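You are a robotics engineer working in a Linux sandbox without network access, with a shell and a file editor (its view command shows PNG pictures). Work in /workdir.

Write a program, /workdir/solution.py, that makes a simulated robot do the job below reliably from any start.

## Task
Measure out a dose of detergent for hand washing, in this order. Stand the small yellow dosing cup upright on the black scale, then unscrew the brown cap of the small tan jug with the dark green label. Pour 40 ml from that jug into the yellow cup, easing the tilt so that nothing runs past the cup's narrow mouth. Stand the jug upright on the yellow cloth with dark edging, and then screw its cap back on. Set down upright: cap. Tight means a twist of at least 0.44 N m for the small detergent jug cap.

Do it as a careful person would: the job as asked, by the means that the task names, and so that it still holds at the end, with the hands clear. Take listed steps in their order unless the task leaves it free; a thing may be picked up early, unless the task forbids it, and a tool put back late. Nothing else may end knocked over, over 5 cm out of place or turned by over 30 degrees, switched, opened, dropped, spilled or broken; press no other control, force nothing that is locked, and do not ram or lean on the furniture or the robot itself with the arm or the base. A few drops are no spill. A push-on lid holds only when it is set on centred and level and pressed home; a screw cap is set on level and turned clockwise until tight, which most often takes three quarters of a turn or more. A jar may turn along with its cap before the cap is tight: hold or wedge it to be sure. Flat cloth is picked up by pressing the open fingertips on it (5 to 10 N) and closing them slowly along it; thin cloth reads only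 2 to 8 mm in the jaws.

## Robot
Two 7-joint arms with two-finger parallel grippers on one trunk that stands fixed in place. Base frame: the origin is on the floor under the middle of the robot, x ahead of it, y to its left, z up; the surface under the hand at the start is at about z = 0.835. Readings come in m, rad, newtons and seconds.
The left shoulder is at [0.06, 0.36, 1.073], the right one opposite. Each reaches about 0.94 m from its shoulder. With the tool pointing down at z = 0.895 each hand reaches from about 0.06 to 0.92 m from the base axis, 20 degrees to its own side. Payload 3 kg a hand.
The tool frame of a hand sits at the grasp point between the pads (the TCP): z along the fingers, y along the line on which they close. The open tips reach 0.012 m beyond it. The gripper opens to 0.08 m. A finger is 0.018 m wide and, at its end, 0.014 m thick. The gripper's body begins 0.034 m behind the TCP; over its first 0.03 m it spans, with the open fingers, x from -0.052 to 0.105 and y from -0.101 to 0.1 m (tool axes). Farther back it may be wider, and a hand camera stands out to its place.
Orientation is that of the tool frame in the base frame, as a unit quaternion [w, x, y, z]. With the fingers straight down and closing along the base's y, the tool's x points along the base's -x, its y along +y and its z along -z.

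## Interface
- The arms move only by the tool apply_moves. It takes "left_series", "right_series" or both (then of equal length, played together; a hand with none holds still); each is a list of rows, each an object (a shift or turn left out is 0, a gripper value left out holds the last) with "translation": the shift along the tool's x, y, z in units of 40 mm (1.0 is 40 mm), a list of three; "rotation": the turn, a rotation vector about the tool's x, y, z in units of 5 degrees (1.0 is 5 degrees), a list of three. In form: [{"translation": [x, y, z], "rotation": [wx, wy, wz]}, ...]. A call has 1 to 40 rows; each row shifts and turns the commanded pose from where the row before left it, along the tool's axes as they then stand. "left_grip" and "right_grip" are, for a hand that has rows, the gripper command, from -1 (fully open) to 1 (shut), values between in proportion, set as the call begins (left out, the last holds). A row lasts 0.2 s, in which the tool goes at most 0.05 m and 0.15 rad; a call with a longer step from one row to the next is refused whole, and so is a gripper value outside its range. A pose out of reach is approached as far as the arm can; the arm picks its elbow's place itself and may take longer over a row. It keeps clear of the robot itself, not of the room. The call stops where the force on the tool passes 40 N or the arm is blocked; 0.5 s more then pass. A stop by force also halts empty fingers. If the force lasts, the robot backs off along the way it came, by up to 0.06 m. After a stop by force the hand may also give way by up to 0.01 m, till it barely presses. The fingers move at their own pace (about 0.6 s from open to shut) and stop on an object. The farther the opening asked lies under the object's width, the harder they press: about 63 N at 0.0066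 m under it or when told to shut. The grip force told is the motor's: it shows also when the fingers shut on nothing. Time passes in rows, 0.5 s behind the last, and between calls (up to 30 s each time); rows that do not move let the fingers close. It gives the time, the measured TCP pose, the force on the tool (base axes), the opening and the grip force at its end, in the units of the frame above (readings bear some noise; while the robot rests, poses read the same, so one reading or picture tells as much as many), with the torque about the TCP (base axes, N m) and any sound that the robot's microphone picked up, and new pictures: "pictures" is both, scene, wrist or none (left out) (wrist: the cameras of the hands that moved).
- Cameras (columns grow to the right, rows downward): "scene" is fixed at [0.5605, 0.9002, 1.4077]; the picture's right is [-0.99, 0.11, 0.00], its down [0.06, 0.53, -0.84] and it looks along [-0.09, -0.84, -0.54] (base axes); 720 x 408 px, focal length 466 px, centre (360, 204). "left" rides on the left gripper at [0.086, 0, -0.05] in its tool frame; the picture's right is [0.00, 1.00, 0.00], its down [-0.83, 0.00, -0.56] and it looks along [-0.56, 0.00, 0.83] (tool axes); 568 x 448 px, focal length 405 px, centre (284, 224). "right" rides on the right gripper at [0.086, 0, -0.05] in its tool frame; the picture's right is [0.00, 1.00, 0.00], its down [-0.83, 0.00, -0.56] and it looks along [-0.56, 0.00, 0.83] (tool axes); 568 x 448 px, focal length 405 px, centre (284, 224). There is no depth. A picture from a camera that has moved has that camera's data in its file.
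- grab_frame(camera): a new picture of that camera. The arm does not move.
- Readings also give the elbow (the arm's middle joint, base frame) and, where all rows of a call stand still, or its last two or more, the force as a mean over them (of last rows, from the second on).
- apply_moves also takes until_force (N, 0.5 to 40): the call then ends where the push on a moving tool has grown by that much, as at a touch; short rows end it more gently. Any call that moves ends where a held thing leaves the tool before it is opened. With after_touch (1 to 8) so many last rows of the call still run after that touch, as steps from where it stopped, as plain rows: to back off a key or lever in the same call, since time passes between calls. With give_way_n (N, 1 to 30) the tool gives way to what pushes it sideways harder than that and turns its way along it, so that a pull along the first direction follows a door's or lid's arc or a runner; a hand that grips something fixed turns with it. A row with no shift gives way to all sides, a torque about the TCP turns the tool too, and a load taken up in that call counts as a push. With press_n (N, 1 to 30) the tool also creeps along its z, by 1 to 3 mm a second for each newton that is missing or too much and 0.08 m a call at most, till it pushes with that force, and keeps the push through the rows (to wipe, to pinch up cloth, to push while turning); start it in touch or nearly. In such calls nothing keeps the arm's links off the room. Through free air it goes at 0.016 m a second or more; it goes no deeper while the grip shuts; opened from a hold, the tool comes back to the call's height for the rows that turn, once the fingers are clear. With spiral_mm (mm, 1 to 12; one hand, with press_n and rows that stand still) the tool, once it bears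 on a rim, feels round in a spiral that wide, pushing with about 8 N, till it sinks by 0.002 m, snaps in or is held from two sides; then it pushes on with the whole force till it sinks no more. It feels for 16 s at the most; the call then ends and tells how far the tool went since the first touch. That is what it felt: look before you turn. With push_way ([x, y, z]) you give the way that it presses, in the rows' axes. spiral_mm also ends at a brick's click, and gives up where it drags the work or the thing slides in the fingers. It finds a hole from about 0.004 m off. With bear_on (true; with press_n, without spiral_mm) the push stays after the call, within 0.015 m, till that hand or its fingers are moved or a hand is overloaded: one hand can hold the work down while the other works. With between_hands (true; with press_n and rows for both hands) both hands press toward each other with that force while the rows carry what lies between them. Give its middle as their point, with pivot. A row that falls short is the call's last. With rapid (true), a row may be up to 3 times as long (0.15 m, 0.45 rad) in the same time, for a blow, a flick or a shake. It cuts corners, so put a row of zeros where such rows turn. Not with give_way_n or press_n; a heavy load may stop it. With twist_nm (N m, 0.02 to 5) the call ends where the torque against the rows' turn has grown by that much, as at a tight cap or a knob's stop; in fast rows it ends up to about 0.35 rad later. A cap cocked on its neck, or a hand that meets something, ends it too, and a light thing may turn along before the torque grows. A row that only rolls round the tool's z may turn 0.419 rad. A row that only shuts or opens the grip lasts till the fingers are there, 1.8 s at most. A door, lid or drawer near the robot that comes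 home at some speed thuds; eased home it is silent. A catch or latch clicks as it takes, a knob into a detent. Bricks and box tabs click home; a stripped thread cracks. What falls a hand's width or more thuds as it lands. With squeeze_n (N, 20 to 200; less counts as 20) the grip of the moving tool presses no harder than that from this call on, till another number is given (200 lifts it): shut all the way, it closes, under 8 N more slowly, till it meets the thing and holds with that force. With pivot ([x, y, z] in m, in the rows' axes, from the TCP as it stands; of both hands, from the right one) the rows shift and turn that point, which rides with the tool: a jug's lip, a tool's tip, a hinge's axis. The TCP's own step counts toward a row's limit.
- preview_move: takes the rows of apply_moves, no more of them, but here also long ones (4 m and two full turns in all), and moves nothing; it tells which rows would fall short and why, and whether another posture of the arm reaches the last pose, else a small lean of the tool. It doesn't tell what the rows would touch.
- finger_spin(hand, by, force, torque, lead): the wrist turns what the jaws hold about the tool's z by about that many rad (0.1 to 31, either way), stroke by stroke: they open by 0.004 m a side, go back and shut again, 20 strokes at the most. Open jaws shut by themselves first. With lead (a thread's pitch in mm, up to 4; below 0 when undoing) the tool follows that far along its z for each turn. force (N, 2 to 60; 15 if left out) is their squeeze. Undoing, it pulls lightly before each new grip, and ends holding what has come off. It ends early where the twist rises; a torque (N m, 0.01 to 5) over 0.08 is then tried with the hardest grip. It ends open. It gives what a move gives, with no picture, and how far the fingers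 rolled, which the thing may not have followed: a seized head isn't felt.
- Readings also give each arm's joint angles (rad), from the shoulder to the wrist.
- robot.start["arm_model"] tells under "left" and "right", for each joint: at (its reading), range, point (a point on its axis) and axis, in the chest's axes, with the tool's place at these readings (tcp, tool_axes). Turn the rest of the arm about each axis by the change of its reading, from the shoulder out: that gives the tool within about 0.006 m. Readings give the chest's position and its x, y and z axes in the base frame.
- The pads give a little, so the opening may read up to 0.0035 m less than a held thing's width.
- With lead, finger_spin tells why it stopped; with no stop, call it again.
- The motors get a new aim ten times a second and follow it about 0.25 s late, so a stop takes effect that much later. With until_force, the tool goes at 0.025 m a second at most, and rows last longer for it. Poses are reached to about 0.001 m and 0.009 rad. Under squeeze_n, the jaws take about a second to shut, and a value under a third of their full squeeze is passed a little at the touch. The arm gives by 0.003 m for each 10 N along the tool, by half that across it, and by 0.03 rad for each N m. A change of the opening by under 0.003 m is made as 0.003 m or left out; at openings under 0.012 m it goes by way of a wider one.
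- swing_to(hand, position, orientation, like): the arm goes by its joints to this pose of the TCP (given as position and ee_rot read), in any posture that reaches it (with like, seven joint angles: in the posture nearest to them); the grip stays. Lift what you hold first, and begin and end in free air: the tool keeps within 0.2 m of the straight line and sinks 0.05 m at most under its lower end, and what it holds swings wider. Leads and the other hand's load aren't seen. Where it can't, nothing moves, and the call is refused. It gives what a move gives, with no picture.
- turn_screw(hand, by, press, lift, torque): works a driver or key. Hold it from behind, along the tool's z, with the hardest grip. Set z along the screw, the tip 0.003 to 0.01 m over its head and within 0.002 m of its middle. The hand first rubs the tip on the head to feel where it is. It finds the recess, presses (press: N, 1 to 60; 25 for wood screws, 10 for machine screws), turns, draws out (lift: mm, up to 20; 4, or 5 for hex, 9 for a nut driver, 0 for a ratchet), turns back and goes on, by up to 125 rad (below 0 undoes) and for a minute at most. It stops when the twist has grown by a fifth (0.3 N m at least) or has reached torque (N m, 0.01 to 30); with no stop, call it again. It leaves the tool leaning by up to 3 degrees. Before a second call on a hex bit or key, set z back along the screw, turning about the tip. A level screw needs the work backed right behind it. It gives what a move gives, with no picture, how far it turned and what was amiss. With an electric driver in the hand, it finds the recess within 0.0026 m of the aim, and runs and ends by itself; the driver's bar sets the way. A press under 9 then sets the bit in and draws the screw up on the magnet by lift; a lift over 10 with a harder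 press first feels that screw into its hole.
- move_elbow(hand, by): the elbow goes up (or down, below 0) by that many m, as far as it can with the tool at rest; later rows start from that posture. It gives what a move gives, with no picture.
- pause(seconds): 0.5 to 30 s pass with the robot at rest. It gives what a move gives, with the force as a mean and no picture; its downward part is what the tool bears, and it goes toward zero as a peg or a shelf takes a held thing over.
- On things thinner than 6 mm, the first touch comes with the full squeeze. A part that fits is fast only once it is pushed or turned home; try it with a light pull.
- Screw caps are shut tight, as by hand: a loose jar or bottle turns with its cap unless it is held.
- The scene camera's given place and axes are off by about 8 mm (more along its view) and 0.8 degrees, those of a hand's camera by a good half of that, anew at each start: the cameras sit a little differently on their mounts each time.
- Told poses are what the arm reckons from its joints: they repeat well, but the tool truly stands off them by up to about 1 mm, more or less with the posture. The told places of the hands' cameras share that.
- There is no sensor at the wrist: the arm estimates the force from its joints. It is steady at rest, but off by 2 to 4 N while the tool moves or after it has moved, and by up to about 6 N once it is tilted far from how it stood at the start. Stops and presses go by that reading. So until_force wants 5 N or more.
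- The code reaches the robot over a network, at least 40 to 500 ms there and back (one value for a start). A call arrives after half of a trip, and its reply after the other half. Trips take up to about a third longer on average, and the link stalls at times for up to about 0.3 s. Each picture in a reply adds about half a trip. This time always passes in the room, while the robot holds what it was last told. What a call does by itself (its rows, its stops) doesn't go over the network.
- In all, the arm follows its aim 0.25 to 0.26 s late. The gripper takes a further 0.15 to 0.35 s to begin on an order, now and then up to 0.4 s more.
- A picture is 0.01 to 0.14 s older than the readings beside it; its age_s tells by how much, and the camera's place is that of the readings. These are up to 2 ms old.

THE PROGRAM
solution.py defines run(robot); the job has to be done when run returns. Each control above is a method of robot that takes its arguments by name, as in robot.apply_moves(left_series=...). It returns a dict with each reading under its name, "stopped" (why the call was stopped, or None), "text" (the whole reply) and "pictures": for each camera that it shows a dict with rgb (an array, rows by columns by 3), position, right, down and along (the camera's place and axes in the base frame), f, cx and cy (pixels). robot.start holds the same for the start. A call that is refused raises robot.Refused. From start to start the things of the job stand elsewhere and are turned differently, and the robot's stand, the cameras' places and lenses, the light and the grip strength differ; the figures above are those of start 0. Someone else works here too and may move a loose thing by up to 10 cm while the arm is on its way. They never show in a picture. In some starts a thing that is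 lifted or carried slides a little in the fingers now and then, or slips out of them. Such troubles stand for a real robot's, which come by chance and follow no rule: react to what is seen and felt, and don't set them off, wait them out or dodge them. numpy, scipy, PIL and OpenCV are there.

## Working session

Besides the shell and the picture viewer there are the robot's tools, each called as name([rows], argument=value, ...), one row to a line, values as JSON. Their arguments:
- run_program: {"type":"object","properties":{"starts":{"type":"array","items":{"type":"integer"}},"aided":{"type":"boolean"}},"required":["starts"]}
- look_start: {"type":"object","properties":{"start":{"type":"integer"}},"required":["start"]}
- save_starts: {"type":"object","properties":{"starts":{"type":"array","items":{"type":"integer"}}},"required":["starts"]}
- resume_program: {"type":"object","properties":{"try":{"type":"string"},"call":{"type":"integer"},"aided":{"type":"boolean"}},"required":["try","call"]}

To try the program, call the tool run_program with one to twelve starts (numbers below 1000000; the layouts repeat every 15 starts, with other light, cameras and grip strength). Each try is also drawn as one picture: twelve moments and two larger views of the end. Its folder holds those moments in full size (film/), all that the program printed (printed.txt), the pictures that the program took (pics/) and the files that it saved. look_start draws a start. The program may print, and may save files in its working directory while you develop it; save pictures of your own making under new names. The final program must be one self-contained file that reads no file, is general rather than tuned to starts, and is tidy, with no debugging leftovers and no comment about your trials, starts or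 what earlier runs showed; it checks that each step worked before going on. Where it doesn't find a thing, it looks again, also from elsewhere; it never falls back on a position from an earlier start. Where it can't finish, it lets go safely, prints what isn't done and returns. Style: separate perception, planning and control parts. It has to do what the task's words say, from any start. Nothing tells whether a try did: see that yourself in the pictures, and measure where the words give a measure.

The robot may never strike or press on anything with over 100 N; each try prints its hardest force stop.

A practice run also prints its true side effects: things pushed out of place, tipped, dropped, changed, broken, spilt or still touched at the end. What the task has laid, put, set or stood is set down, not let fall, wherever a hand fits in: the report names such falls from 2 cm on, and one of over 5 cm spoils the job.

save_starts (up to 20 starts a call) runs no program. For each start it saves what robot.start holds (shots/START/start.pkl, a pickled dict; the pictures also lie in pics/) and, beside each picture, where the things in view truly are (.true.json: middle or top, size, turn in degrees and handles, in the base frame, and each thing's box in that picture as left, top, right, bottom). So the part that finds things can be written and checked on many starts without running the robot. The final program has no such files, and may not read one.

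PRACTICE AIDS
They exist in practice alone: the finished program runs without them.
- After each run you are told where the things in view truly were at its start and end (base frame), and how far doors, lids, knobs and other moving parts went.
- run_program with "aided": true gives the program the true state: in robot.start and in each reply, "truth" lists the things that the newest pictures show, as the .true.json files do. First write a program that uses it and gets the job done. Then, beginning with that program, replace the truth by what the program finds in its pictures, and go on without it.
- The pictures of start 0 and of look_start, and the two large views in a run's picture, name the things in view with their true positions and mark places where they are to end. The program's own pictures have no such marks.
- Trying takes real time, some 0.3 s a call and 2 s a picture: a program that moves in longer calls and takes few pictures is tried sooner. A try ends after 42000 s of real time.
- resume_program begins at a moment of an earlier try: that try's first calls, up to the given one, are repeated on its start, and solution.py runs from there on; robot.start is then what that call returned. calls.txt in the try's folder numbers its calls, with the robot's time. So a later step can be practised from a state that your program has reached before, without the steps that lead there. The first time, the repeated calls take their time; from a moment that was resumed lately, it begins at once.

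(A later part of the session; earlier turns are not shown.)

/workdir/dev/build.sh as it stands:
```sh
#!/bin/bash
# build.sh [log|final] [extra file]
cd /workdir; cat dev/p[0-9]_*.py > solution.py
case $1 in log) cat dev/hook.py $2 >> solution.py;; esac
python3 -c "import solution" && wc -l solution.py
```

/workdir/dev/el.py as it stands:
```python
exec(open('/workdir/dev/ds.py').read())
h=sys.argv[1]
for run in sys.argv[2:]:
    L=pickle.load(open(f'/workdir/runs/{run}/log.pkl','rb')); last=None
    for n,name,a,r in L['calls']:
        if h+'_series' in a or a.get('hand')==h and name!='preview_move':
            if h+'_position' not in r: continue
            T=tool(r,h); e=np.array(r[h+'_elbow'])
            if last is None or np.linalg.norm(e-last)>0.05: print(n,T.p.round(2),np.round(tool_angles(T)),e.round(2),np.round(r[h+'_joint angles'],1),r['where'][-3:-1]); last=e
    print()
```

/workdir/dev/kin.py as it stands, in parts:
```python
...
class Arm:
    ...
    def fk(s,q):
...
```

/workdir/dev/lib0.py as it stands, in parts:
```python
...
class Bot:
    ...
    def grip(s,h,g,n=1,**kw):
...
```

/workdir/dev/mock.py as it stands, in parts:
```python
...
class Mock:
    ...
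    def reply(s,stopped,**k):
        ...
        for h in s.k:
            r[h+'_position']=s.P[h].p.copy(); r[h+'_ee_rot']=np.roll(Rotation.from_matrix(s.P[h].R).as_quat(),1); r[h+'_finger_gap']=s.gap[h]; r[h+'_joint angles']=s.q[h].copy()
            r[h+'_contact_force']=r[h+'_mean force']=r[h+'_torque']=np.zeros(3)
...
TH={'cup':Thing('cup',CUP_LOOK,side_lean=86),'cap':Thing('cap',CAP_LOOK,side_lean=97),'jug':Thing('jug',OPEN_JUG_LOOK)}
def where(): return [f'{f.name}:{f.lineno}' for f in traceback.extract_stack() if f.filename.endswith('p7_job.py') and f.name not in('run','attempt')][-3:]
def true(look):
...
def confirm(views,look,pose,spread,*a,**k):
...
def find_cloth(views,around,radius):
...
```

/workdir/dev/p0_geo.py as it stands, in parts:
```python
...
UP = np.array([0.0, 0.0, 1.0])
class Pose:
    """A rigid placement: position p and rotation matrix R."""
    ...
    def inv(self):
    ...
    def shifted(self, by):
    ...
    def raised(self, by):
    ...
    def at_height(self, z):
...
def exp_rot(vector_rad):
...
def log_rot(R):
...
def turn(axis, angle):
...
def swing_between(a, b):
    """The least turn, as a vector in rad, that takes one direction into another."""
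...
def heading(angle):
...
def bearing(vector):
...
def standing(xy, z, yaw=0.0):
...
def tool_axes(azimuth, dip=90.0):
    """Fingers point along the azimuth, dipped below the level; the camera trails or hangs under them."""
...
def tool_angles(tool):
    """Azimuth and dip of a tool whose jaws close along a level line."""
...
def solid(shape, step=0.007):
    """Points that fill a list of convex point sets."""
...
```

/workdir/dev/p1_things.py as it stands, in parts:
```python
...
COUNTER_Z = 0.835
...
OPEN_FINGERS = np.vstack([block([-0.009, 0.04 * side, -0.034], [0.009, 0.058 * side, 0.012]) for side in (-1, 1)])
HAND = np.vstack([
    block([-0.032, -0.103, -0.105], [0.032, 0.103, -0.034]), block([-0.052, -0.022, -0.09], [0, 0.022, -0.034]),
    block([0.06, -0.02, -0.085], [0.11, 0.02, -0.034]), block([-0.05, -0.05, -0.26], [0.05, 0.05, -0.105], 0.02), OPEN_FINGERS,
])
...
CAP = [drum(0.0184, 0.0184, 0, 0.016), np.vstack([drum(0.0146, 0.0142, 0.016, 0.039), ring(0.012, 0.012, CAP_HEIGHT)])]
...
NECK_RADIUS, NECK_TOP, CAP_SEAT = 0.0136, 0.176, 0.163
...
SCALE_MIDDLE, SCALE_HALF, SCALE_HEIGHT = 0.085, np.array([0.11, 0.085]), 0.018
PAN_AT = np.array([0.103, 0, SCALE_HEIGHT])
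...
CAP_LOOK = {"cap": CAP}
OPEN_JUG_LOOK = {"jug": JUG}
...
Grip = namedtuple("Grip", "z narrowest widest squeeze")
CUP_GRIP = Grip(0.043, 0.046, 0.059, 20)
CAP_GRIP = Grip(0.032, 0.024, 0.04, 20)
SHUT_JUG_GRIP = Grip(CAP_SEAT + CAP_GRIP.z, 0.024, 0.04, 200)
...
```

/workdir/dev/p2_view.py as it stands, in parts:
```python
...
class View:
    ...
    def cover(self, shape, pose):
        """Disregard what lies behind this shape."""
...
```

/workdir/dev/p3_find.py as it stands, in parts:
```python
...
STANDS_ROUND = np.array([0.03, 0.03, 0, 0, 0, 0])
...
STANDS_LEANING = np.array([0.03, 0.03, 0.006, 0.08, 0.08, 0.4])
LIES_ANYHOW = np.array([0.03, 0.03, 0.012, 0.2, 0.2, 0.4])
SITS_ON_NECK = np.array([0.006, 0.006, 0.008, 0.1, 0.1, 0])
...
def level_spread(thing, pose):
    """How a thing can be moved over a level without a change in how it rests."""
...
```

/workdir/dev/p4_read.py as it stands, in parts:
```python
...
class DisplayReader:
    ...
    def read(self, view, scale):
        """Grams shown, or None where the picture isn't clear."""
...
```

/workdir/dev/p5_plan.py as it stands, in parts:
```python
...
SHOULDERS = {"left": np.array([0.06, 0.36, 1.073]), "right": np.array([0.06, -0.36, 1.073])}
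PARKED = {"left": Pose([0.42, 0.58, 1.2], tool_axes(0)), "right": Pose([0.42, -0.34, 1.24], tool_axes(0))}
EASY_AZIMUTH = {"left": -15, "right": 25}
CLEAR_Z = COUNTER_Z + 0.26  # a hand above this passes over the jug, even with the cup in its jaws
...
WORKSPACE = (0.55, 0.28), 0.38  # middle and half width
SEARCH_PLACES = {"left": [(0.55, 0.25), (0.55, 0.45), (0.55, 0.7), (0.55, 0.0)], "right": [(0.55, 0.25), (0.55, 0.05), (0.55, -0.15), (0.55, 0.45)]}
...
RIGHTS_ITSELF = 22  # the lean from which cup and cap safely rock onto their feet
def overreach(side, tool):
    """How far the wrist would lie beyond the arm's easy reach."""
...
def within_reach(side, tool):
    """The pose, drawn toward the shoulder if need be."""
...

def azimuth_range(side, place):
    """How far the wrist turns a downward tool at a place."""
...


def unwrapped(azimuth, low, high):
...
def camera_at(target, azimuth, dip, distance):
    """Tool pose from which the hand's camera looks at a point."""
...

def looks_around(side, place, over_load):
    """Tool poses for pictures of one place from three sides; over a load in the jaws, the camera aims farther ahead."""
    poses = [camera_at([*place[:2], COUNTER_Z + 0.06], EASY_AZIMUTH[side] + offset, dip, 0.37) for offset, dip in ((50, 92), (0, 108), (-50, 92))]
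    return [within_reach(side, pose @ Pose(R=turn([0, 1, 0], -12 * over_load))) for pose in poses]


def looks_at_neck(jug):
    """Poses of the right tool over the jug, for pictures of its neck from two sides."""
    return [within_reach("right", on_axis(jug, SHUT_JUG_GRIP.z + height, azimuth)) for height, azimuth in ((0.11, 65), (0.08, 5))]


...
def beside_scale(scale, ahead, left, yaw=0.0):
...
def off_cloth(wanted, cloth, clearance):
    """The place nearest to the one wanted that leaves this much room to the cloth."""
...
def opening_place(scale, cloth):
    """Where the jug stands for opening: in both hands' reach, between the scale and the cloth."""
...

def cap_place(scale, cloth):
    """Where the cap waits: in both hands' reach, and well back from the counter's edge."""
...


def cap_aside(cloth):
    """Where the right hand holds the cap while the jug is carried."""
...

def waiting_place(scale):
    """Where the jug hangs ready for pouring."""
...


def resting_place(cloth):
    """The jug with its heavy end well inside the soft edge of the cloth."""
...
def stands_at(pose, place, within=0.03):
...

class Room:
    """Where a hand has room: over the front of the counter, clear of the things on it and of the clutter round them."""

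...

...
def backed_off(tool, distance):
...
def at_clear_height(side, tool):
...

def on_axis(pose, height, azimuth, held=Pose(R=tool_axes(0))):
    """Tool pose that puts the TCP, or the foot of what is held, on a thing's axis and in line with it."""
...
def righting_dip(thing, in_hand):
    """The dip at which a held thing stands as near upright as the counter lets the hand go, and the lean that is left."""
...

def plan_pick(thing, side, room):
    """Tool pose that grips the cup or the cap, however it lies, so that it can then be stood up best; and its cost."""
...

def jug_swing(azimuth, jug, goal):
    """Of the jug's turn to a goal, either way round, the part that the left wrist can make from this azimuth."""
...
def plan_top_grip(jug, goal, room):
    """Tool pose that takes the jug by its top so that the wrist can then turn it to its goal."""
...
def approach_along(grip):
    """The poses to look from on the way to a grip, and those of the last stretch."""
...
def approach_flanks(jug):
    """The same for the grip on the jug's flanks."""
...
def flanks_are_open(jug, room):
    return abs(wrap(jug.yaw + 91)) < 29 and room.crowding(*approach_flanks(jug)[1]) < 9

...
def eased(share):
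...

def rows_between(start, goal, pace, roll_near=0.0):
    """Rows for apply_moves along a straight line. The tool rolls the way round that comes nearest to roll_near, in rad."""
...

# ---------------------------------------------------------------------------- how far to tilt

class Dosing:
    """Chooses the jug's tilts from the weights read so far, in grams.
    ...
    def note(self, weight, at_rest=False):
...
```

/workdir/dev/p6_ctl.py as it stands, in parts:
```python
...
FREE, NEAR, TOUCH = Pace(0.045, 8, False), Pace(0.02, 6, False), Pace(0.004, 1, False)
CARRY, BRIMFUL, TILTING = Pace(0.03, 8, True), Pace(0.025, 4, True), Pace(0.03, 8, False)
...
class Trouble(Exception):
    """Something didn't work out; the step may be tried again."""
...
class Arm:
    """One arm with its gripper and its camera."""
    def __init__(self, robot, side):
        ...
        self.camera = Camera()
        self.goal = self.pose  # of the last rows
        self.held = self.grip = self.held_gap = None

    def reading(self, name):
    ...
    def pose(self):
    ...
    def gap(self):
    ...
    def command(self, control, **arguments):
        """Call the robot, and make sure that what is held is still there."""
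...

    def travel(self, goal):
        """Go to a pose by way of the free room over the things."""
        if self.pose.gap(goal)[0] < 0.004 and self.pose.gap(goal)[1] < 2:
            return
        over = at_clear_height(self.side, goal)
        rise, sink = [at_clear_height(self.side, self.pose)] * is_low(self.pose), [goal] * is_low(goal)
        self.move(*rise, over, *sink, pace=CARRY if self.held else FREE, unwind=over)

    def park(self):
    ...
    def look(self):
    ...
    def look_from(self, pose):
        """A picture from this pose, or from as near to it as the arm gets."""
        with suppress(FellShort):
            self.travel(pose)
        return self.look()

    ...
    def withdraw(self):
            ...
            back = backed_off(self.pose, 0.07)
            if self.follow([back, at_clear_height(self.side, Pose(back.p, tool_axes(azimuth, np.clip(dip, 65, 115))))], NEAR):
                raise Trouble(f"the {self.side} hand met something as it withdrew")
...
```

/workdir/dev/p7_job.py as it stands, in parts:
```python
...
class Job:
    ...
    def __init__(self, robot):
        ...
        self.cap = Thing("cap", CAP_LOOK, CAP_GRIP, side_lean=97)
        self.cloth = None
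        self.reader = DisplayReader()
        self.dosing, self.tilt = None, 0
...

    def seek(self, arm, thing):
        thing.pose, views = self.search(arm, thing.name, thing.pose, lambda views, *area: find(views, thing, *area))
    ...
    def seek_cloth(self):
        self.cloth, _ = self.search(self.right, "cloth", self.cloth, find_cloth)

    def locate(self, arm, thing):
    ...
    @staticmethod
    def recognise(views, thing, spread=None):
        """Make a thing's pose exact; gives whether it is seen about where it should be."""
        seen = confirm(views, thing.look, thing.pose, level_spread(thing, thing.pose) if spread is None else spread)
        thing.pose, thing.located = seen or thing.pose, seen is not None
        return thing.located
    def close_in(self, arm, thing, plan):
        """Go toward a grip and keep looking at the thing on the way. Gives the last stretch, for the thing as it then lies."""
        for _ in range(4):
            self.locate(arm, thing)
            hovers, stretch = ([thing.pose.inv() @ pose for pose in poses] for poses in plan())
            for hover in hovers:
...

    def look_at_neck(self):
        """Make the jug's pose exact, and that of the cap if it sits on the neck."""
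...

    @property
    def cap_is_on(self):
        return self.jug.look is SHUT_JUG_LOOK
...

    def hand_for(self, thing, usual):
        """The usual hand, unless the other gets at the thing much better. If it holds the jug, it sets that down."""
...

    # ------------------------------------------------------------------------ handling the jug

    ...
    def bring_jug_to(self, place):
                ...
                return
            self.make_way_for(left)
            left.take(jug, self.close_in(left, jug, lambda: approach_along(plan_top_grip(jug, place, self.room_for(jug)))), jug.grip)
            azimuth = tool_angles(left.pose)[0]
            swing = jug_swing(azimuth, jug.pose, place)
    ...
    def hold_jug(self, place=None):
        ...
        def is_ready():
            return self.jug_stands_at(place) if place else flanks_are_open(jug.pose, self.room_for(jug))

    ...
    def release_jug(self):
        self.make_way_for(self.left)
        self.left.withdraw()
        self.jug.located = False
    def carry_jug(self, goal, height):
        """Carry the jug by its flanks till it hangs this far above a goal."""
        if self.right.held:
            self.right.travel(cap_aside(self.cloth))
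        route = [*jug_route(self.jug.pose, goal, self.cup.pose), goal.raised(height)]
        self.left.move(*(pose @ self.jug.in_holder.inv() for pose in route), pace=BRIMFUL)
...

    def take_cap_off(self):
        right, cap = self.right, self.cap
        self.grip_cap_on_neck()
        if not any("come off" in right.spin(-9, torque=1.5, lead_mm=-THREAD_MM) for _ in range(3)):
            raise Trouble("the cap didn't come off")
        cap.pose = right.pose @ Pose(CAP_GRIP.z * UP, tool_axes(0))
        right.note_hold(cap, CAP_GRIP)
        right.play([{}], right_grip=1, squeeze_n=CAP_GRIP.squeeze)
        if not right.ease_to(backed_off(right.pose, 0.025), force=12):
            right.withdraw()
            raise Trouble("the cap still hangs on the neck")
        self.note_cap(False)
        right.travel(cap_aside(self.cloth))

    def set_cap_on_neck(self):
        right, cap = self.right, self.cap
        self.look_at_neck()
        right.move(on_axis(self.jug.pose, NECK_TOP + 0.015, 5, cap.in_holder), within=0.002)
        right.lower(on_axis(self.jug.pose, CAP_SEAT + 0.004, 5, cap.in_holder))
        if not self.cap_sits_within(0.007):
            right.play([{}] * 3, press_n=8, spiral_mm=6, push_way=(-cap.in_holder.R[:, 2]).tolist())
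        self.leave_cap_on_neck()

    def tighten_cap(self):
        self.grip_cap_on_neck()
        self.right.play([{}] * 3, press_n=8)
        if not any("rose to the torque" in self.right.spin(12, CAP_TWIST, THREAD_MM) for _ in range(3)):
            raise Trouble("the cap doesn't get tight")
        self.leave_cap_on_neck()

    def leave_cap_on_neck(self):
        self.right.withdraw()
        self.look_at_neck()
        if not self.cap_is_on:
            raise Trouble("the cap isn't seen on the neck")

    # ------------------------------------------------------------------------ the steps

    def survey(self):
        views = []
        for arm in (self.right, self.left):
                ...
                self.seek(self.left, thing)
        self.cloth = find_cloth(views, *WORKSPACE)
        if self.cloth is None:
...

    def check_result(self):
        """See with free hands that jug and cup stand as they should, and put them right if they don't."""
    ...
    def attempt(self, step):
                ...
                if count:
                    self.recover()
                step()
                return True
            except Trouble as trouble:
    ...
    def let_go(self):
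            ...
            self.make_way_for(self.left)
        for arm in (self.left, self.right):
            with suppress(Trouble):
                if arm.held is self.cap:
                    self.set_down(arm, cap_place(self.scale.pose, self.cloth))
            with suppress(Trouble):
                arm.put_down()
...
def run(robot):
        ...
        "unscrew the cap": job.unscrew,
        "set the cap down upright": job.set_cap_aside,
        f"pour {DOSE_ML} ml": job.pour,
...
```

```bash
cd /workdir/dev; cat > x5.py <<'E'


def run(robot):
    R=Arm(robot,'right')
    def show(tag,st=''):
        print(tag,R.pose.p,round(tool_angles(R.pose)[0]),R.reading('contact_force'),R.reading('torque'),R.gap,st,R.readings.get('heard'),R.readings.get('fingers rolled'))
    R.play([{}],right_grip=1,squeeze_n=20); show('light')
    p0=R.pose
    st=R.follow([backed_off(R.pose,0.025)],TOUCH,until_force=12); show('pull',st)
    R.look()
E
./build.sh log dev/x5.py; python3 el.py right 032_start33
```

```text
1790 solution.py
2 [0.46 0.11 1.2 ] [-35.  98.] [ 0.16 -0.26  1.37] [0.7 0.2 0.2 1.5 0.1 1.5 1.4] ['look_from', 'travel']
4 [0.48 0.1  1.24] [ 10. 103.] [ 0.21 -0.23  1.33] [0.6 0.4 0.2 1.  0.  1.9 0.7] ['look_from', 'travel']
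6 [0.39 0.04 1.19] [40. 85.] [ 0.06 -0.34  1.4 ] [ 0.6 -0.2  0.3  2.   0.   1.2  0.1] ['look_from', 'travel']
8 [0.45 0.16 1.15] [65. 95.] [ 0.19 -0.22  1.34] [ 0.7  0.4  0.3  1.4 -0.1  1.5 -0.1] ['look_from', 'travel']
10 [ 0.42 -0.34  1.24] [-0. 90.] [-0.06 -0.39  1.38] [ 0.2 -0.6 -0.1  2.2 -0.1  1.5  0.1] ['park', 'travel']
54 [0.52 0.19 1.14] [65. 90.] [ 0.24 -0.18  1.28] [ 0.7  0.6  0.3  1.  -0.2  1.5 -0.2] ['look_from', 'travel']
61 [0.53 0.2  1.04] [-105.   90.] [ 0.28 -0.21  1.26] [ 0.4  0.8  0.8  1.2 -0.5  1.4 -3.3] ['unscrew', 'take_cap_off']
64 [ 0.62 -0.06  1.11] [34. 90.] [ 0.21 -0.3   1.36] [ 0.3  0.3  0.3  1.6 -0.1  1.2 -0.1] ['take_cap_off', 'travel']
67 [0.63 0.16 0.88] [ 5. 90.] [ 0.3  -0.17  1.19] [ 0.6  0.9  0.2  1.1 -0.2  1.1  0.7] ['stand', 'set_down']
70 [0.6  0.13 1.11] [ 5. 90.] [ 0.26 -0.2   1.28] [ 0.6  0.6  0.2  1.1 -0.1  1.4  0.7] ['stand', 'set_down']
71 [0.6  0.05 1.15] [75. 92.] [ 0.24 -0.26  1.32] [ 0.4  0.4  0.4  1.3 -0.2  1.5 -0.6] ['look_from', 'travel']
75 [0.51 0.19 1.16] [-25.  92.] [ 0.23 -0.18  1.29] [ 0.7  0.6  0.2  1.  -0.1  1.5  1.4] ['look_from', 'travel']
79 [0.51 0.19 1.06] [86. 62.] [ 0.22 -0.26  1.34] [ 0.3  0.4  0.6  1.8  0.2  0.6 -0.8] ['take_up_watch', 'travel']
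80 [0.53 0.29 1.06] [85. 62.] [ 0.26 -0.19  1.27] [ 0.6  0.7  0.5  1.3 -0.   0.8 -0.6] ['pour', 'take_up_watch']
218 [ 0.55 -0.06  1.16] [75. 92.] [ 0.14 -0.31  1.38] [ 0.2  0.   0.3  1.8 -0.   1.3 -0.7] ['look_from', 'travel']
220 [0.55 0.03 1.18] [ 25. 108.] [ 0.25 -0.24  1.31] [ 0.4  0.5  0.3  1.1 -0.1  1.9  0.3] ['look_from', 'travel']
222 [0.48 0.09 1.15] [-25.  92.] [ 0.16 -0.27  1.37] [ 0.6  0.2  0.3  1.6 -0.   1.4  1.3] ['look_from', 'travel']
224 [0.63 0.16 0.98] [25. 90.] [ 0.29 -0.18  1.22] [ 0.6  0.9  0.3  1.  -0.2  1.3  0.4] ['close_in', 'travel']
231 [ 0.63 -0.1   1.11] [ 5. 90.] [ 0.2  -0.31  1.36] [ 0.2  0.2  0.2  1.7 -0.1  1.2  0.4] ['carry_jug', 'travel']
266 [ 0.42 -0.34  1.24] [ 0. 90.] [-0.05 -0.38  1.38] [ 0.1 -0.6 -0.1  2.2 -0.   1.5  0.1] ['park', 'travel']
```

resume_program(try="032_start36", call=72, aided=true)

```text
start 36: the program ran to its end; ended at 159 s after 3 calls; force stops 0; side effects: small detergent is still touched; small detergent/cap is still touched; picture: runs/035_start36/film.png
truly, at the start (base frame, m): dosing cap middle [0.565, 0.238, 0.864], turned 83.0 degrees; powder scale pan top [0.548, 0.4, 0.853], turned -90.0 degrees; small detergent jug middle [0.504, 0.101, 0.923], turned -150.0 degrees; microfibre cloth middle [0.551, -0.02, 0.844], its own corners [[0.499, -0.071, 0.838], [0.665, -0.044, 0.841], [0.605, 0.051, 0.839], [0.441, 0.03, 0.838]], 45% lying open; hair oil bottle middle [0.814, -0.085, 1.251], turned -93.0 degrees; cleansing oil bottle middle [0.815, -0.012, 1.261], turned -95.0 degrees; small detergent jug cap middle [0.52, 0.11, 1.019], turned -150.0 degrees; spray can cap middle [0.522, -0.192, 0.968], turned 70.0 degrees; face mist nozzle middle [0.522, -0.192, 0.964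], slid to -0.0 (shut 0.0, open 0.004); spray bottle trigger middle [0.833, 0.085, 1.06], turned to -0.0 degrees (shut 0.0, open 20.0); powder scale middle [0.53, 0.4, 0.844], turned -90.0 degrees; hand wash bottle pump middle [0.79, 0.435, 0.996], slid to -0.0 (shut 0.0, open 0.013); powder scale tare button middle [0.444, 0.345, 0.854], slid to -0.0 (shut 0.0, open 0.002); spray can middle [0.522, -0.192, 0.895], turned 70.0 degrees; penlight battery middle [0.718, 0.537, 0.842], turned 9.0 degrees; penlight battery middle [0.71, 0.57, 0.842], turned 4.0 degrees
truly, at the end (base frame, m): dosing cap middle [0.548, 0.401, 0.882], turned 83.0 degrees; powder scale pan top [0.548, 0.4, 0.853], turned -90.0 degrees; small detergent jug middle [0.484, 0.13, 0.923], turned -85.0 degrees; microfibre cloth middle [0.551, -0.02, 0.844], its own corners [[0.499, -0.071, 0.838], [0.665, -0.044, 0.841], [0.605, 0.051, 0.839], [0.441, 0.03, 0.838]], 45% lying open; small detergent jug cap middle [0.482, 0.148, 1.047], turned -4.0 degrees; sponge middle [0.69, 0.2, 0.851]; powder scale middle [0.53, 0.4, 0.844], turned -90.0 degrees; wax tin middle [0.744, 0.23, 0.848], turned -90.0 degrees; wax tin middle [0.732, 0.295, 0.848], turned -90.0 degrees; wax tin middle [0.72, 0.36, 0.848], turned -90.0 degrees; spray bottle middle [0.82, 0.12, 0.97], turned 110.0 degrees; spray can cap middle [0.522, -0.192, 0.968], turned 70.0 degrees; face mist nozzle middle [0.522, -0.192, 0.964], slid to -0.0 (shut 0.0, open 0.004); spray bottle trigger middle [0.833, 0.085, 1.06], turned to -0.0 degrees (shut 0.0, open 20.0); soap bar middle [0.8, 0.025, 0.848], turned -10.0 degrees; spray can middle [0.522, -0.192, 0.895], turned 70.0 degrees
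truly, parts that move: face mist nozzle slides from 0 (shut) to 4 (open) mm: -0 at the start, -0 to -0 on the way, -0 at the end; spray bottle trigger turns from 0 (shut) to 20 (open) degrees: -0 at the start, -0 to -0 on the way, -0 at the end; hand wash bottle pump slides from 0 (shut) to 13 (open) mm: -0 at the start, -0 to -0 on the way, -0 at the end; powder scale tare button slides from 0 (shut) to 2 (open) mm: -0 at the start, -0 to -0 on the way, -0 at the end; electric toothbrush power button slides from 0 (shut) to 2 (open) mm: -0 at the start, -0 to -0 on the way, -0 at the end; wax warmer dial turns from 0 (shut) to 120 (open) degrees: 0 at the start, 0 to 0 on the way, 0 at the end; make-up drawer slides from 0 (shut) to 608 (open) mm: 0 at the start, 0 to 0 on the way, 0 at the end
light [0.4832 0.1474 1.0333] 5 [0.2, 0.9, 1.0] [-0.22, -0.04, -0.1] 0.0292  None None
pull [0.4825 0.1476 1.0584] 5 [-0.1, 0.4, -0.1] [-0.14, 0.04, -0.22] 0.0292  None None
```

```bash
cd /workdir/dev; mkdir -p old8 && cp p*.py old8/; cat sub.py; cat > e10.py <<'E'
from sub import *
sub('p5_plan.py',[
('''def azimuth_range(side, place):''','''def wrist_and_elbow(side, tool):
    """Where they lie when the elbow is as high as it can be."""
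    toward = tool.inv()(SHOULDERS[side])[:2]
    wrist = tool([*(0.088 * toward / np.linalg.norm(toward)), -0.21])
    line = SHOULDERS[side] - wrist
    length, hinge = np.linalg.norm(line), heading(bearing(line) - 90)
    bend = np.arccos(np.clip((FOREARM**2 + length**2 - UPPER_ARM**2) / (2 * FOREARM * length), -1, 1))
    return wrist, wrist + FOREARM / length * exp_rot(bend * hinge) @ line


def forearm_points(side, tool):
    """Points on the forearm's underside."""
    wrist, elbow = wrist_and_elbow(side, tool)
    across = heading(bearing(elbow - wrist) + 90)
    offsets = [0.085 * np.sin(a) * across - 0.06 * np.cos(a) * UP for a in np.linspace(-1.4, 1.4, 9)]
    return np.vstack([np.linspace(wrist, elbow, 20) + offset for offset in offsets])


def azimuth_range(side, place):'''),
('''PARKED = {''','''UPPER_ARM, FOREARM = 0.327, 0.393
PARKED = {'''),
('''def looks_at_neck(jug):
    """Poses of the right tool over the jug, for pictures of its neck from two sides."""
    return [within_reach("right", on_axis(jug, SHUT_JUG_GRIP.z + height, azimuth)) for height, azimuth in ((0.11, 65), (0.08, 5))]
''','''def looks_at_neck(side, jug):
    """Tool poses over the jug, for pictures of its neck from two sides."""
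    return [on_axis(jug, SHUT_JUG_GRIP.z + height, EASY_AZIMUTH[side] + offset) for height, offset in ((0.11, 40), (0.08, -20))]
'''),
('''    poses = [camera_at([*place[:2], COUNTER_Z + 0.06], EASY_AZIMUTH[side] + offset, dip, 0.37) for offset, dip in ((50, 92), (0, 108), (-50, 92))]
    return [within_reach(side, pose @ Pose(R=turn([0, 1, 0], -12 * over_load))) for pose in poses]
''','''    poses = [camera_at([*place[:2], COUNTER_Z + 0.06], EASY_AZIMUTH[side] + offset, dip, 0.37) for offset, dip in ((50, 92), (0, 108), (-50, 92))]
    return [pose @ Pose(R=turn([0, 1, 0], -12 * over_load)) for pose in poses]
'''),
])
between('p5_plan.py','def cap_place(scale, cloth):','def waiting_place(scale):','''def cap_places(scale, cloth):
    """Where the cap may wait, well back from the counter's edge: behind the jug as it is opened, or where there is room to right it."""
    behind = within_reach("right", Pose(beside_scale(scale, 0.085, -0.3).p + 0.12 * UP, tool_axes(0)))
    return [off_cloth(standing(behind.p, COUNTER_Z), cloth, 0.05), off_cloth(beside_scale(scale, 0.035, -0.25), cloth, 0.1)]


''')
between('p5_plan.py','class Room:','def on_axis(','''# What stands about the work place, as boxes from the scale's middle: low corner, high corner, and the gap to keep if possible.
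CABINET_X = 0.245
CLUTTER = {
    "counter": ((-9, -9, -9), (9, 9, 0), 0.002),
    "wall": ((0.36, -9, 0), (9, 9, 9), 0.02),
    "wall cabinet": ((CABINET_X, -9, 0.33), (9, 9, 9), 0.035),
    "bottles": ((0.25, -0.345, 0), (9, 9, 9), 0.035),
    "soap": ((0.23, -0.41, 0), (9, 9, 0.026), 0.006),
    "sponge": ((0.12, -0.25, 0), (9, -0.14, 0.034), 0.006),
    "tins": ((0.155, -0.25, 0), (9, 9, 0.034), 0.006),
    "spray can": ((-0.035, -0.62, 0), (0.02, -0.565, 0.16), 0.025),
    "sink": ((-9, -9, 0), (9, -0.645, 0.27), 0.025),
}
TOUCHING = 6  # the crowding at which a hand all but touches


def box_gap(points, low, high):
    """How near the points come to a box; below zero if they reach into it."""
    return np.maximum(low - points, points - high).max(1).min()


class Room:
    """Where one arm has room: clear of the clutter about an origin, of the scale, and of other obstacles given as points."""

    def __init__(self, side, origin, scale, obstacles):
        self.side, self.origin, self.into_scale = side, origin, beside_scale(scale, 0, 0, scale.yaw).inv()
        self.obstacles = cKDTree(np.vstack([*obstacles, np.zeros((1, 3))]))

    def crowding(self, *tools, load=()):
        """A cost that sets in as hand, forearm or load come near anything."""
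        body = np.vstack([HAND, *load])
        points = np.vstack([part for tool in tools for part in (tool(body), forearm_points(self.side, tool))])
        shares = [self.obstacles.query(points, distance_upper_bound=0.035)[0].min() / 0.035,
                  box_gap(self.into_scale(points), [*-SCALE_HALF, -9], [*SCALE_HALF, SCALE_HEIGHT]) / 0.004]
        shares += [box_gap(points - self.origin, low, high) / gap for low, high, gap in CLUTTER.values()]
        return 9 * max(0, 1 - min(shares)) ** 2

    def way_down_to(self, tool):
        """Poses on the straight line by which a hand comes down from the free room."""
        return poses_between(in_free_room(self.side, tool, self.origin), tool, np.linspace(0, 1, 4))


def backed_off(tool, distance):
    return tool @ Pose([0, 0, -distance])


def is_low(tool):
    return bool(tool(HAND)[:, 2].min() < CLEAR_Z - 0.005)


def in_free_room(side, tool, origin):
    """The pose raised over the things and drawn away from the wall cabinet, to where the hand can turn and travel."""
    tool = tool.raised(is_low(tool) * (CLEAR_Z - tool(HAND)[:, 2].min()))
    too_far = max(tool(HAND)[:, 0].max(), tool.p[0] + HAND[:, 0].max()) - (origin[0] + CABINET_X - 0.025)
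    return within_reach(side, tool.shifted([-max(too_far, 0), 0, 0]))


''')
between('p5_plan.py','def plan_pick(','def jug_swing(','''def plan_pick(thing, room):
    """Tool pose that grips the cup or the cap, however it lies, so that it can then be stood up best; and its cost.

    The cost is infinite if the hand can't get there safely.
    """
    side, axis, pose = room.side, thing.pose.R[:, 2], thing.pose
    lies, (low, high) = abs(axis[2]) < 0.95, azimuth_range(side, pose)
    points = pose(np.vstack(thing.shape))
    length = np.ptp(points @ axis)
    azimuths = bearing(axis) + np.arange(-360, 361, 90) if lies else EASY_AZIMUTH[side] + np.arange(-270, 271, 15)
    dips = np.arange(50, 115, 4) if lies else np.arange(66, 115, 12)

    def gripping(azimuth, dip):
        by_its_ends = lies and abs(heading(azimuth) @ axis) < 0.1
        height = length / 2 if by_its_ends else thing.grip.z if axis[2] > -0.95 else length - thing.grip.z
        tool = Pose(pose(height * UP), tool_axes(azimuth, dip))
        return tool.raised(max(0, points[:, 2].min() + 0.007 - tool(OPEN_FINGERS)[:, 2].min()))

    def cost(choice):
        tool = gripping(*choice)
        far, near = approach_along(tool)[0]
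        stretch = max(overreach(side, pose) for pose in (far, near, tool))
        on_the_way, at_the_grip = room.crowding(*room.way_down_to(far), near), room.crowding(tool)
        if on_the_way > TOUCHING or stretch > 0.02:
            return np.inf
        lean = righting_dip(thing, tool.inv() @ pose)[1]
        second_go = lean / 10 if lean <= RIGHTS_ITSELF else 5
        unease = abs(choice[1] - 90) / 40 + abs(choice[0] - EASY_AZIMUTH[side]) / 200
        return max(on_the_way, at_the_grip) + 200 * stretch + second_go + unease

    least, best = min((cost(choice), choice) for choice in product(azimuths[(low <= azimuths) & (azimuths <= high)], dips))
    return gripping(*best), least


def plan_put(thing, place, room):
    """Tool pose that stands the held cup or cap on a place. If the grip doesn't allow that, it is laid there for a better one."""
    side, (dip, lean) = room.side, righting_dip(thing, thing.in_holder)
    wanted, held_dip = tool_angles(thing.holder.pose)
    outward, (low, high) = bearing(place.p - SHOULDERS[side]), azimuth_range(side, place)
    if lean > RIGHTS_ITSELF and thing.pose.lean < 135:
        wanted, dip = wanted + outward - bearing(-thing.pose.R[:, 2]), held_dip
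    elif dip < 75:
        wanted = EASY_AZIMUTH[side]
    azimuths = [np.clip(unwrapped(wanted, low, high), low, high), *np.arange(low, high, 15)]
    if dip > 115:  # the arm tips the fingers that far only to its sides
        azimuths = outward + {"left": 1, "right": -1}[side] * np.array([-120, -105, -135, -150, 80])

    def putting(azimuth):
        held = Pose(R=tool_axes(azimuth, dip)) @ thing.in_holder
        return Pose(place.p - [*held.p[:2], held(np.vstack(thing.shape))[:, 2].min()], tool_axes(azimuth, dip))

    def cost(azimuth):
        tool = putting(azimuth)
        crowding = room.crowding(tool, *room.way_down_to(backed_off(tool, 0.07)))
        return crowding + 200 * overreach(side, tool) + abs(azimuth - azimuths[0]) / 100

    return putting(min(azimuths, key=cost))


def low_route(thing, goal, room, roll_near):
    """The two poses by which a held thing goes across to above a goal as low as there is room; none if it has to go high."""
    start, load = thing.holder.pose, [thing.in_holder(part) for part in thing.shape]
    for lift in (0.018, 0.04, 0.08, 0.13):
        ends = [within_reach(room.side, pose.at_height(max(start.p[2], goal.p[2]) + lift)) for pose in (start, goal)]
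        crowding = room.crowding(*poses_between(*ends, np.linspace(0, 1, 16), roll_near), load=load)
        if crowding < min(room.crowding(*ends, load=load) + 1, TOUCHING):
            return ends
    return []


''')
between('p5_plan.py','def rows_between(','# ---------------------------------------------------------------------------- how far','''def swing_and_roll(start, goal, roll_near):
    """The turn to a goal as a swing of the fingers and a roll about them, which goes the way round that is nearest to roll_near. In rad."""
    relative = start.R.T @ goal.R
    swing = swing_between(UP, relative[:, 2])
    roll = np.radians(Pose(R=exp_rot(-swing) @ relative).yaw)
    return swing, roll + 2 * np.pi * np.round((roll_near - roll) / (2 * np.pi))


def poses_between(start, goal, shares, roll_near=0.0):
    swing, roll = swing_and_roll(start, goal, roll_near)
    return [Pose(start.p + s * (goal.p - start.p), start.R @ exp_rot(s * swing) @ exp_rot(s * roll * UP)) for s in shares]


def rows_between(start, goal, pace, roll_near=0.0):
    """Rows for apply_moves along a straight line."""
    swing, roll = swing_and_roll(start, goal, roll_near)
    count = max(np.linalg.norm(goal.p - start.p) / pace.step, np.degrees(np.hypot(np.linalg.norm(swing), roll)) / pace.angle, 1)
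    shares = eased(np.linspace(0, 1, int(np.ceil(1.5 * count)) + 1)) if pace.eased else np.linspace(0, 1, int(np.ceil(count)) + 1)
    poses = poses_between(start, goal, shares, roll_near)
    steps = [a.inv() @ b for a, b in zip(poses, poses[1:])]
    return [{"translation": (s.p / 0.04).tolist(), "rotation": (np.degrees(log_rot(s.R)) / 5).tolist()} for s in steps]


''')
sub('p5_plan.py',[('room.crowding(*approach_flanks(jug)[1]) < 9','room.crowding(*approach_flanks(jug)[1]) < TOUCHING')])
sub('p1_things.py' if 'CAP_GRIP = ' in open('p1_things.py').read() else 'p0_geo.py',[('CAP_GRIP = Grip(0.032, 0.024, 0.04, 20)','CAP_GRIP = Grip(0.032, 0.024, 0.045, 20)')])

sub('p6_ctl.py',[
('''        self.goal = self.pose  # of the last rows
''','''        self.goal = self.pose  # of the last rows
        self.origin = np.array(WORKSPACE[0])  # of the clutter
'''),
('''    def travel(self, goal):
        """Go to a pose by way of the free room over the things."""
        if self.pose.gap(goal)[0] < 0.004 and self.pose.gap(goal)[1] < 2:
            return
        over = at_clear_height(self.side, goal)
        rise, sink = [at_clear_height(self.side, self.pose)] * is_low(self.pose), [goal] * is_low(goal)
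        self.move(*rise, over, *sink, pace=CARRY if self.held else FREE, unwind=over)
''','''    def free(self, pose):
        return in_free_room(self.side, pose, self.origin)

    def raise_elbow(self):
        self.command("move_elbow", hand=self.side, by=0.15)

    def travel(self, goal):
        """Go to a pose by way of the free room over the things. An elbow that has sagged is raised, to keep the forearm off them."""
        if self.pose.gap(goal)[0] < 0.004 and self.pose.gap(goal)[1] < 2:
            return
        if self.reading("elbow")[2] < wrist_and_elbow(self.side, self.pose)[1][2] - 0.05 and not is_low(self.pose):
            self.raise_elbow()
        over = self.free(goal)
        self.move(self.free(self.pose), over, goal, pace=CARRY if self.held else FREE, unwind=over)

    def carry(self, goal, room):
        """Bring what is held to a pose: as low as there is room, so that it has little way to fall if it slips."""
        route = low_route(self.held, goal, room, self.roll_to_middle(goal))
        if route:
            self.move(*route, goal, pace=CARRY, unwind=route[-1])
        else:
            self.travel(goal)
'''),
('''        with suppress(FellShort):
            self.travel(pose)
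''','''        with suppress(FellShort):
            self.travel(self.free(pose))
'''),
('''[back, at_clear_height(self.side, Pose(back.p, tool_axes(azimuth, np.clip(dip, 65, 115))))]''','''[back, self.free(Pose(back.p, tool_axes(azimuth, np.clip(dip, 65, 115))))]'''),
])
E
python3 e10.py
```

```text
def sub(p,pairs):
    p='/workdir/dev/'+p; s=open(p).read()
    for a,b in pairs:
        assert a in s,(p,a)
        s=s.replace(a,b)
    open(p,'w').write(s)
def between(p,a,b,new):
    p='/workdir/dev/'+p; s=open(p).read(); i=s.index(a); j=s.index(b,i) if b else len(s)
    open(p,'w').write(s[:i]+new+s[j:])
```

```bash
cd /workdir/dev; cat > e11.py <<'E'
from sub import *
sub('p5_plan.py',[
('''def looks_around(side, place, over_load):
    """Tool poses for pictures of one place from three sides; over a load in the jaws, the camera aims farther ahead."""
    poses = [camera_at([*place[:2], COUNTER_Z + 0.06], EASY_AZIMUTH[side] + offset, dip, 0.37) for offset, dip in ((50, 92), (0, 108), (-50, 92))]
    return [pose @ Pose(R=turn([0, 1, 0], -12 * over_load)) for pose in poses]
''','''def looks_around(side, place):
    """Tool poses for pictures of one place from three sides."""
    return [camera_at([*place[:2], COUNTER_Z + 0.06], EASY_AZIMUTH[side] + offset, dip, 0.37) for offset, dip in ((50, 92), (0, 108), (-50, 92))]
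'''),
('np.arange(50, 115, 4) if lies else np.arange(66, 115, 12)','np.arange(54, 115, 4 if lies else 12)'),
])
sub('p6_ctl.py',[('np.array(WORKSPACE[0])  # of the clutter','np.array([*WORKSPACE[0], COUNTER_Z])  # of the clutter')])
between('p7_job.py','        self.cloth = None\n','    def seek(self, arm, thing):','''        self.cloth, self.cap_is_loose = None, False
        self.reader = DisplayReader()
        self.dosing, self.tilt = None, 0

    # ------------------------------------------------------------------------ making room

    def other_than(self, arm):
        return self.right if arm is self.left else self.left

    def room_for(self, arm, thing):
        """The room that an arm has for handling a thing."""
        things = [self.jug, self.cup] + [self.cap] * (self.cap.located and not self.cap_is_on)
        obstacles = [other.pose(solid(other.shape)) for other in things if other is not thing]
        if self.other_than(arm).held is self.jug:
            obstacles.append(self.other_than(arm).pose(HAND))
        return Room(arm.side, arm.origin, self.scale.pose, obstacles)

    def make_way_for(self, arm):
        """Park the other hand, unless it holds the jug."""
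        if self.other_than(arm).held is not self.jug:
            self.other_than(arm).park()

    def make_ready(self, arm):
        """Give a hand the room to itself, and have it set down what it holds."""
        self.make_way_for(arm)
        if arm.held is self.cap:
            self.set_down(arm, self.places_for(self.cap)[-1])
        elif arm.held:
            arm.put_down()

    # ------------------------------------------------------------------------ looking

    def search(self, arm, name, last, finder):
        """Look about the place where a thing was last, then along the counter. Gives the find and the pictures."""
        self.make_ready(arm)
        for place in ([last.p, last.p] if last else []) + SEARCH_PLACES[arm.side]:
            views = [arm.look_from(pose) for pose in looks_around(arm.side, place)]
            found = finder(views, place, 0.2)
            if found:
                return found, views
        raise Trouble(f"the {name} wasn't found")

''')
sub('p7_job.py',[
('''        self.cloth, _ = self.search(self.right, "cloth", self.cloth, find_cloth)
''','''        self.cloth, views = self.search(self.right, "cloth", self.cloth, find_cloth)
        return views
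'''),
('''    def recognise(views, thing, spread=None):
        """Make a thing's pose exact; gives whether it is seen about where it should be."""
        seen = confirm(views, thing.look, thing.pose, level_spread(thing, thing.pose) if spread is None else spread)
''','''    def recognise(views, thing):
        """Make a thing's pose exact; gives whether it is seen about where it should be."""
        seen = confirm(views, thing.look, thing.pose, level_spread(thing, thing.pose))
        if seen is None and thing.pose.lean > 20:
            seen = confirm(views, thing.look, thing.pose, LIES_ANYHOW)
'''),
('''        for _ in range(4):
            self.locate(arm, thing)
            hovers''','''        self.make_ready(arm)
        for _ in range(4):
            self.locate(arm, thing)
            hovers'''),
])
between('p7_job.py','    def look_at_neck(self):','    @property\n    def cap_is_on','''    def look_at_neck(self, arm):
        """Make the jug's pose exact, and that of the cap if it sits on the neck."""
        jug, cap = self.jug, self.cap
        self.make_ready(arm)
        views = [arm.look_from(pose) for pose in looks_at_neck(arm.side, jug.pose)]
        on_neck = confirm(views, CAP_LOOK, jug.pose @ Pose(CAP_SEAT * UP), SITS_ON_NECK)
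        if on_neck:
            cap.pose, cap.located = on_neck, True
            for view in views:
                view.cover(CAP, on_neck)
        elif self.cap_is_on:
            cap.located = False
        seen = confirm(views, OPEN_JUG_LOOK, jug.pose, STANDS_LEANING)
        if seen is None:
            self.release_jug()
            raise Trouble("the jug isn't where it should be")
        jug.pose, jug.located = seen, True
        self.note_cap(on_neck is not None)

''')
between('p7_job.py','    def hand_for(','    # ------------------------------------------------------------------------ handling the jug','''    def places_for(self, thing):
        return cap_places(self.scale.pose, self.cloth) if thing is self.cap else [Pose(self.scale.pose(PAN_AT))]

    def is_in_place(self, thing):
        return any(stands_at(thing.pose, place) for place in self.places_for(thing))

    def hand_for_cap(self):
        """The right hand, unless the left gets at the cap much better."""
        right, left = (plan_pick(self.cap, self.room_for(arm, self.cap))[1] for arm in (self.right, self.left))
        return self.left if left + 4 < right else self.right

    def fetch(self, arm, thing):
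        def plan():
            grip, cost = plan_pick(thing, self.room_for(arm, thing))
            if cost == np.inf:
                thing.located = False
                raise Trouble(f"the {thing.name} is where the hand can't get at it")
            return approach_along(grip)

        arm.take(thing, self.close_in(arm, thing, plan), thing.grip)

    def set_down(self, arm, place):
        thing, room = arm.held, self.room_for(arm, arm.held)
        put = plan_put(thing, place, room)
        arm.carry(put.raised(0.015), room)
        if abs(tool_angles(put)[1] - 90) < 25:
            arm.lower(put, force=5)
        else:
            arm.ease_to(put.raised(0.001))
        thing.located = False
        arm.withdraw()

    def stand(self, arm, thing):
        """Have the cup or the cap upright in its place, from wherever and however it lies."""
        for _ in range(5):
            if not thing.holder:
                self.locate(arm, thing)
                if self.is_in_place(thing):
                    return
                self.fetch(self.hand_for_cap() if thing is self.cap else arm, thing)
            self.set_down(thing.holder, self.places_for(thing)[-1])
        raise Trouble(f"the {thing.name} wouldn't stay upright in its place")

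''')
sub('p7_job.py',[
('''            self.make_way_for(left)
            left.take(jug, self.close_in(left, jug, lambda: approach_along(plan_top_grip(jug, place, self.room_for(jug)))), jug.grip)
''','''            left.take(jug, self.close_in(left, jug, lambda: approach_along(plan_top_grip(jug, place, self.room_for(left, jug)))), jug.grip)
'''),
('flanks_are_open(jug.pose, self.room_for(jug))','flanks_are_open(jug.pose, self.room_for(left, jug))'),
('''            self.make_way_for(left)
            self.locate(left, jug)
            if not is_ready():''','''            self.make_ready(left)
            self.locate(left, jug)
            if not is_ready():'''),
('''        if self.right.held:
            self.right.travel(cap_aside(self.cloth))
''','''        self.make_way_for(self.left)
'''),
])
between('p7_job.py','    def take_cap_off(self):','    # ------------------------------------------------------------------------ the steps','''    def take_cap_off(self):
        """Unscrew the cap, unless it only sits on the neck, and lift it clear with a light pull."""
        right, cap = self.right, self.cap
        self.grip_cap_on_neck()
        if not (self.cap_is_loose or any("come off" in right.spin(-9, torque=1.5, lead_mm=-THREAD_MM) for _ in range(3))):
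            self.cap_is_loose = True
            raise Trouble("the cap won't turn any farther")
        self.cap_is_loose = True
        cap.pose = right.pose @ Pose(CAP_GRIP.z * UP, tool_axes(0))
        right.note_hold(cap, CAP_GRIP)
        right.play([{}], right_grip=1, squeeze_n=CAP_GRIP.squeeze)
        if not right.ease_to(backed_off(right.pose, 0.014), force=12):
            self.cap_is_loose = False
            right.withdraw()
            raise Trouble("the cap still hangs on the neck")
        self.note_cap(False)

    def line_up(self, arm):
        """See the jug and the cap above it in one picture, so that the camera errs alike for both."""
        view = arm.look()
        if not self.recognise([view], self.jug):
            raise Trouble("the jug isn't seen under the cap")
        view.covered.clear()
        self.cap.pose = confirm([view], CAP_LOOK, self.cap.pose, STANDS_ROUND) or self.cap.pose

    def set_cap_on_neck(self, arm):
        def cap_at(height):
            return on_axis(self.jug.pose, height, azimuth, self.cap.in_holder)

        azimuth = tool_angles(arm.pose)[0]
        arm.carry(cap_at(NECK_TOP + 0.012), self.room_for(arm, self.cap))
        self.line_up(arm)
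        arm.move(cap_at(NECK_TOP + 0.008), within=0.002)
        arm.lower(cap_at(CAP_SEAT + 0.004))
        if not self.cap_sits_within(0.007):
            arm.play([{}] * 3, press_n=8, spiral_mm=6, push_way=(-self.cap.in_holder.R[:, 2]).tolist())
        if not self.cap_sits_within(0.009):
            raise Trouble("the cap doesn't go onto the neck")
        self.cap_is_loose = True
        self.note_cap(True)
        arm.withdraw()

    def tighten_cap(self):
        self.grip_cap_on_neck()
        self.cap_is_loose = False
        self.right.play([{}] * 3, press_n=8)
        if not any("rose to the torque" in self.right.spin(12, CAP_TWIST, THREAD_MM) for _ in range(3)):
            raise Trouble("the cap doesn't get tight")
        self.right.withdraw()

    def see_cap_on_neck(self):
        self.look_at_neck(self.right)
        if not self.cap_is_on:
            raise Trouble("the cap isn't seen on the neck")

''')
between('p7_job.py','        self.cloth = find_cloth(views, *WORKSPACE)','    def check_result(self):','''        self.left.origin = self.right.origin = beside_scale(self.scale.pose, 0, 0).p
        self.cloth = find_cloth(views, *WORKSPACE)
        if self.cloth is None:
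            self.seek_cloth()

    def cup_onto_scale(self):
        self.stand(self.left, self.cup)

    def unscrew(self):
        """The cap is set down behind the jug, which then stands between it and the counter's edge."""
        if not self.right.held:
            self.hold_jug(opening_place(self.scale.pose, self.cloth))
            self.look_at_neck(self.right)
            if self.cap_is_on:
                self.take_cap_off()
            elif not self.cap_is_loose:
                self.note_cap(True)
                raise Trouble("the cap isn't seen on the jug")
        if self.right.held:
            self.set_down(self.right, self.places_for(self.cap)[0])

    def stand_cap(self):
        self.lift_jug_aside()
        self.stand(self.right, self.cap)
        self.lift_jug_aside()

    def pour(self):
        for thing in (self.scale, self.cup):
            self.locate(self.right, thing)
        self.cup_onto_scale()
        self.lift_jug_aside()
        self.left.raise_elbow()
        self.tilt_to(Dosing.FIRST_TILT)
        self.take_up_watch()
        self.pour_dose()
        self.tilt_to(0)
        self.dosing.note(self.weigh()[0], at_rest=True)
        if self.dosing.poured < (DOSE_ML - DOSE_SLACK_ML) * GRAMS_PER_ML:
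            raise Trouble(f"only {self.dosing.poured} g have come out")

    def jug_onto_cloth(self):
        """While the jug hangs aside, it is made sure where the cloth lies and that the cap is out of the way."""
        self.lift_jug_aside()
        views = self.seek_cloth()
        if not self.cap_is_on:
            self.recognise(views, self.cap)
            self.stand_cap()
        place = resting_place(self.cloth)
        self.carry_jug(place, 0.018)
        self.left.lower(place @ self.jug.in_holder.inv(), force=7)
        self.left.withdraw()
        self.look_at_neck(self.left)
        if not self.jug_stands_at(place):
            raise Trouble("the jug didn't stand upright on the cloth")

    def cap_onto_jug(self):
        """Have the cap on the neck, and the jug on the cloth. To right a cap that has fallen, the jug is lifted away again."""
        left, cap = self.left, self.cap
        self.locate(left, self.jug)
        if not cap.located:
            self.look_at_neck(self.right if left.held else left)
        if not (self.cap_is_on or cap.holder):
            self.locate(left, cap)
        if not (self.jug_stands_at(resting_place(self.cloth)) and (self.cap_is_on or cap.holder or self.is_in_place(cap))):
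            self.jug_onto_cloth()
        if not self.cap_is_on:
            if not cap.holder:
                self.fetch(left, cap)
            self.set_cap_on_neck(cap.holder)

    def screw_cap_on(self):
        self.cap_onto_jug()
        self.hold_jug()
        self.see_cap_on_neck()
        if not self.jug_stands_at(resting_place(self.cloth)):
            raise Trouble("the jug has left its place on the cloth")
        if self.cap_sits_within(0.008):
            self.tighten_cap()
            self.see_cap_on_neck()
            if self.cap_sits_within(0.004):
                return
        self.take_cap_off()
        raise Trouble("the cap sat askew")

''')
sub('p7_job.py',[
('''        for arm in (self.left, self.right):
            with suppress(Trouble):
                if arm.held is self.cap:
                    self.set_down(arm, cap_place(self.scale.pose, self.cloth))
''','''        for arm in (self.left, self.right):
            with suppress(Trouble):
                self.make_ready(arm)
'''),
('''            self.recover()
            self.make_way_for(self.left)
        for arm''','''            self.recover()
        for arm'''),
('"set the cap down upright": job.set_cap_aside','"set the cap down upright": job.stand_cap'),
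])
sub('mock.py',[("r[h+'_joint angles']=s.q[h].copy()","r[h+'_joint angles']=s.q[h].copy(); r[h+'_elbow']=s.k[h].fk(s.q[h])[2][3]")])
E
python3 e11.py; ./build.sh log; time python3 mock.py 0 3 10 2
```

```text
1906 solution.py
== start 0 ()
   end t 448 calls 184 pics 128 ml 38.9 cap tight margins {'left': 0.42, 'right': 0.43} hands 0.024 jug-cloth [-0.015 -0.001  0.012] cup [-0.  0.  0.] 0
== start 3 ()
   end t 428 calls 175 pics 126 ml 38.9 cap tight margins {'left': 0.54, 'right': 0.45} hands 0.024 jug-cloth [-0.015 -0.001  0.012] cup [-0.  0.  0.] 0
== start 10 ()
   end t 426 calls 175 pics 126 ml 38.9 cap tight margins {'left': 0.43, 'right': 0.45} hands 0.024 jug-cloth [-0.015 -0.001  0.012] cup [0. 0. 0.] 0
== start 2 ()
   end t 432 calls 175 pics 126 ml 38.9 cap tight margins {'left': 0.2, 'right': 0.46} hands 0.024 jug-cloth [-0.015 -0.001  0.012] cup [0. 0. 0.] 0
real	0m28.787s
user	0m38.724s
sys	0m0.092s
```

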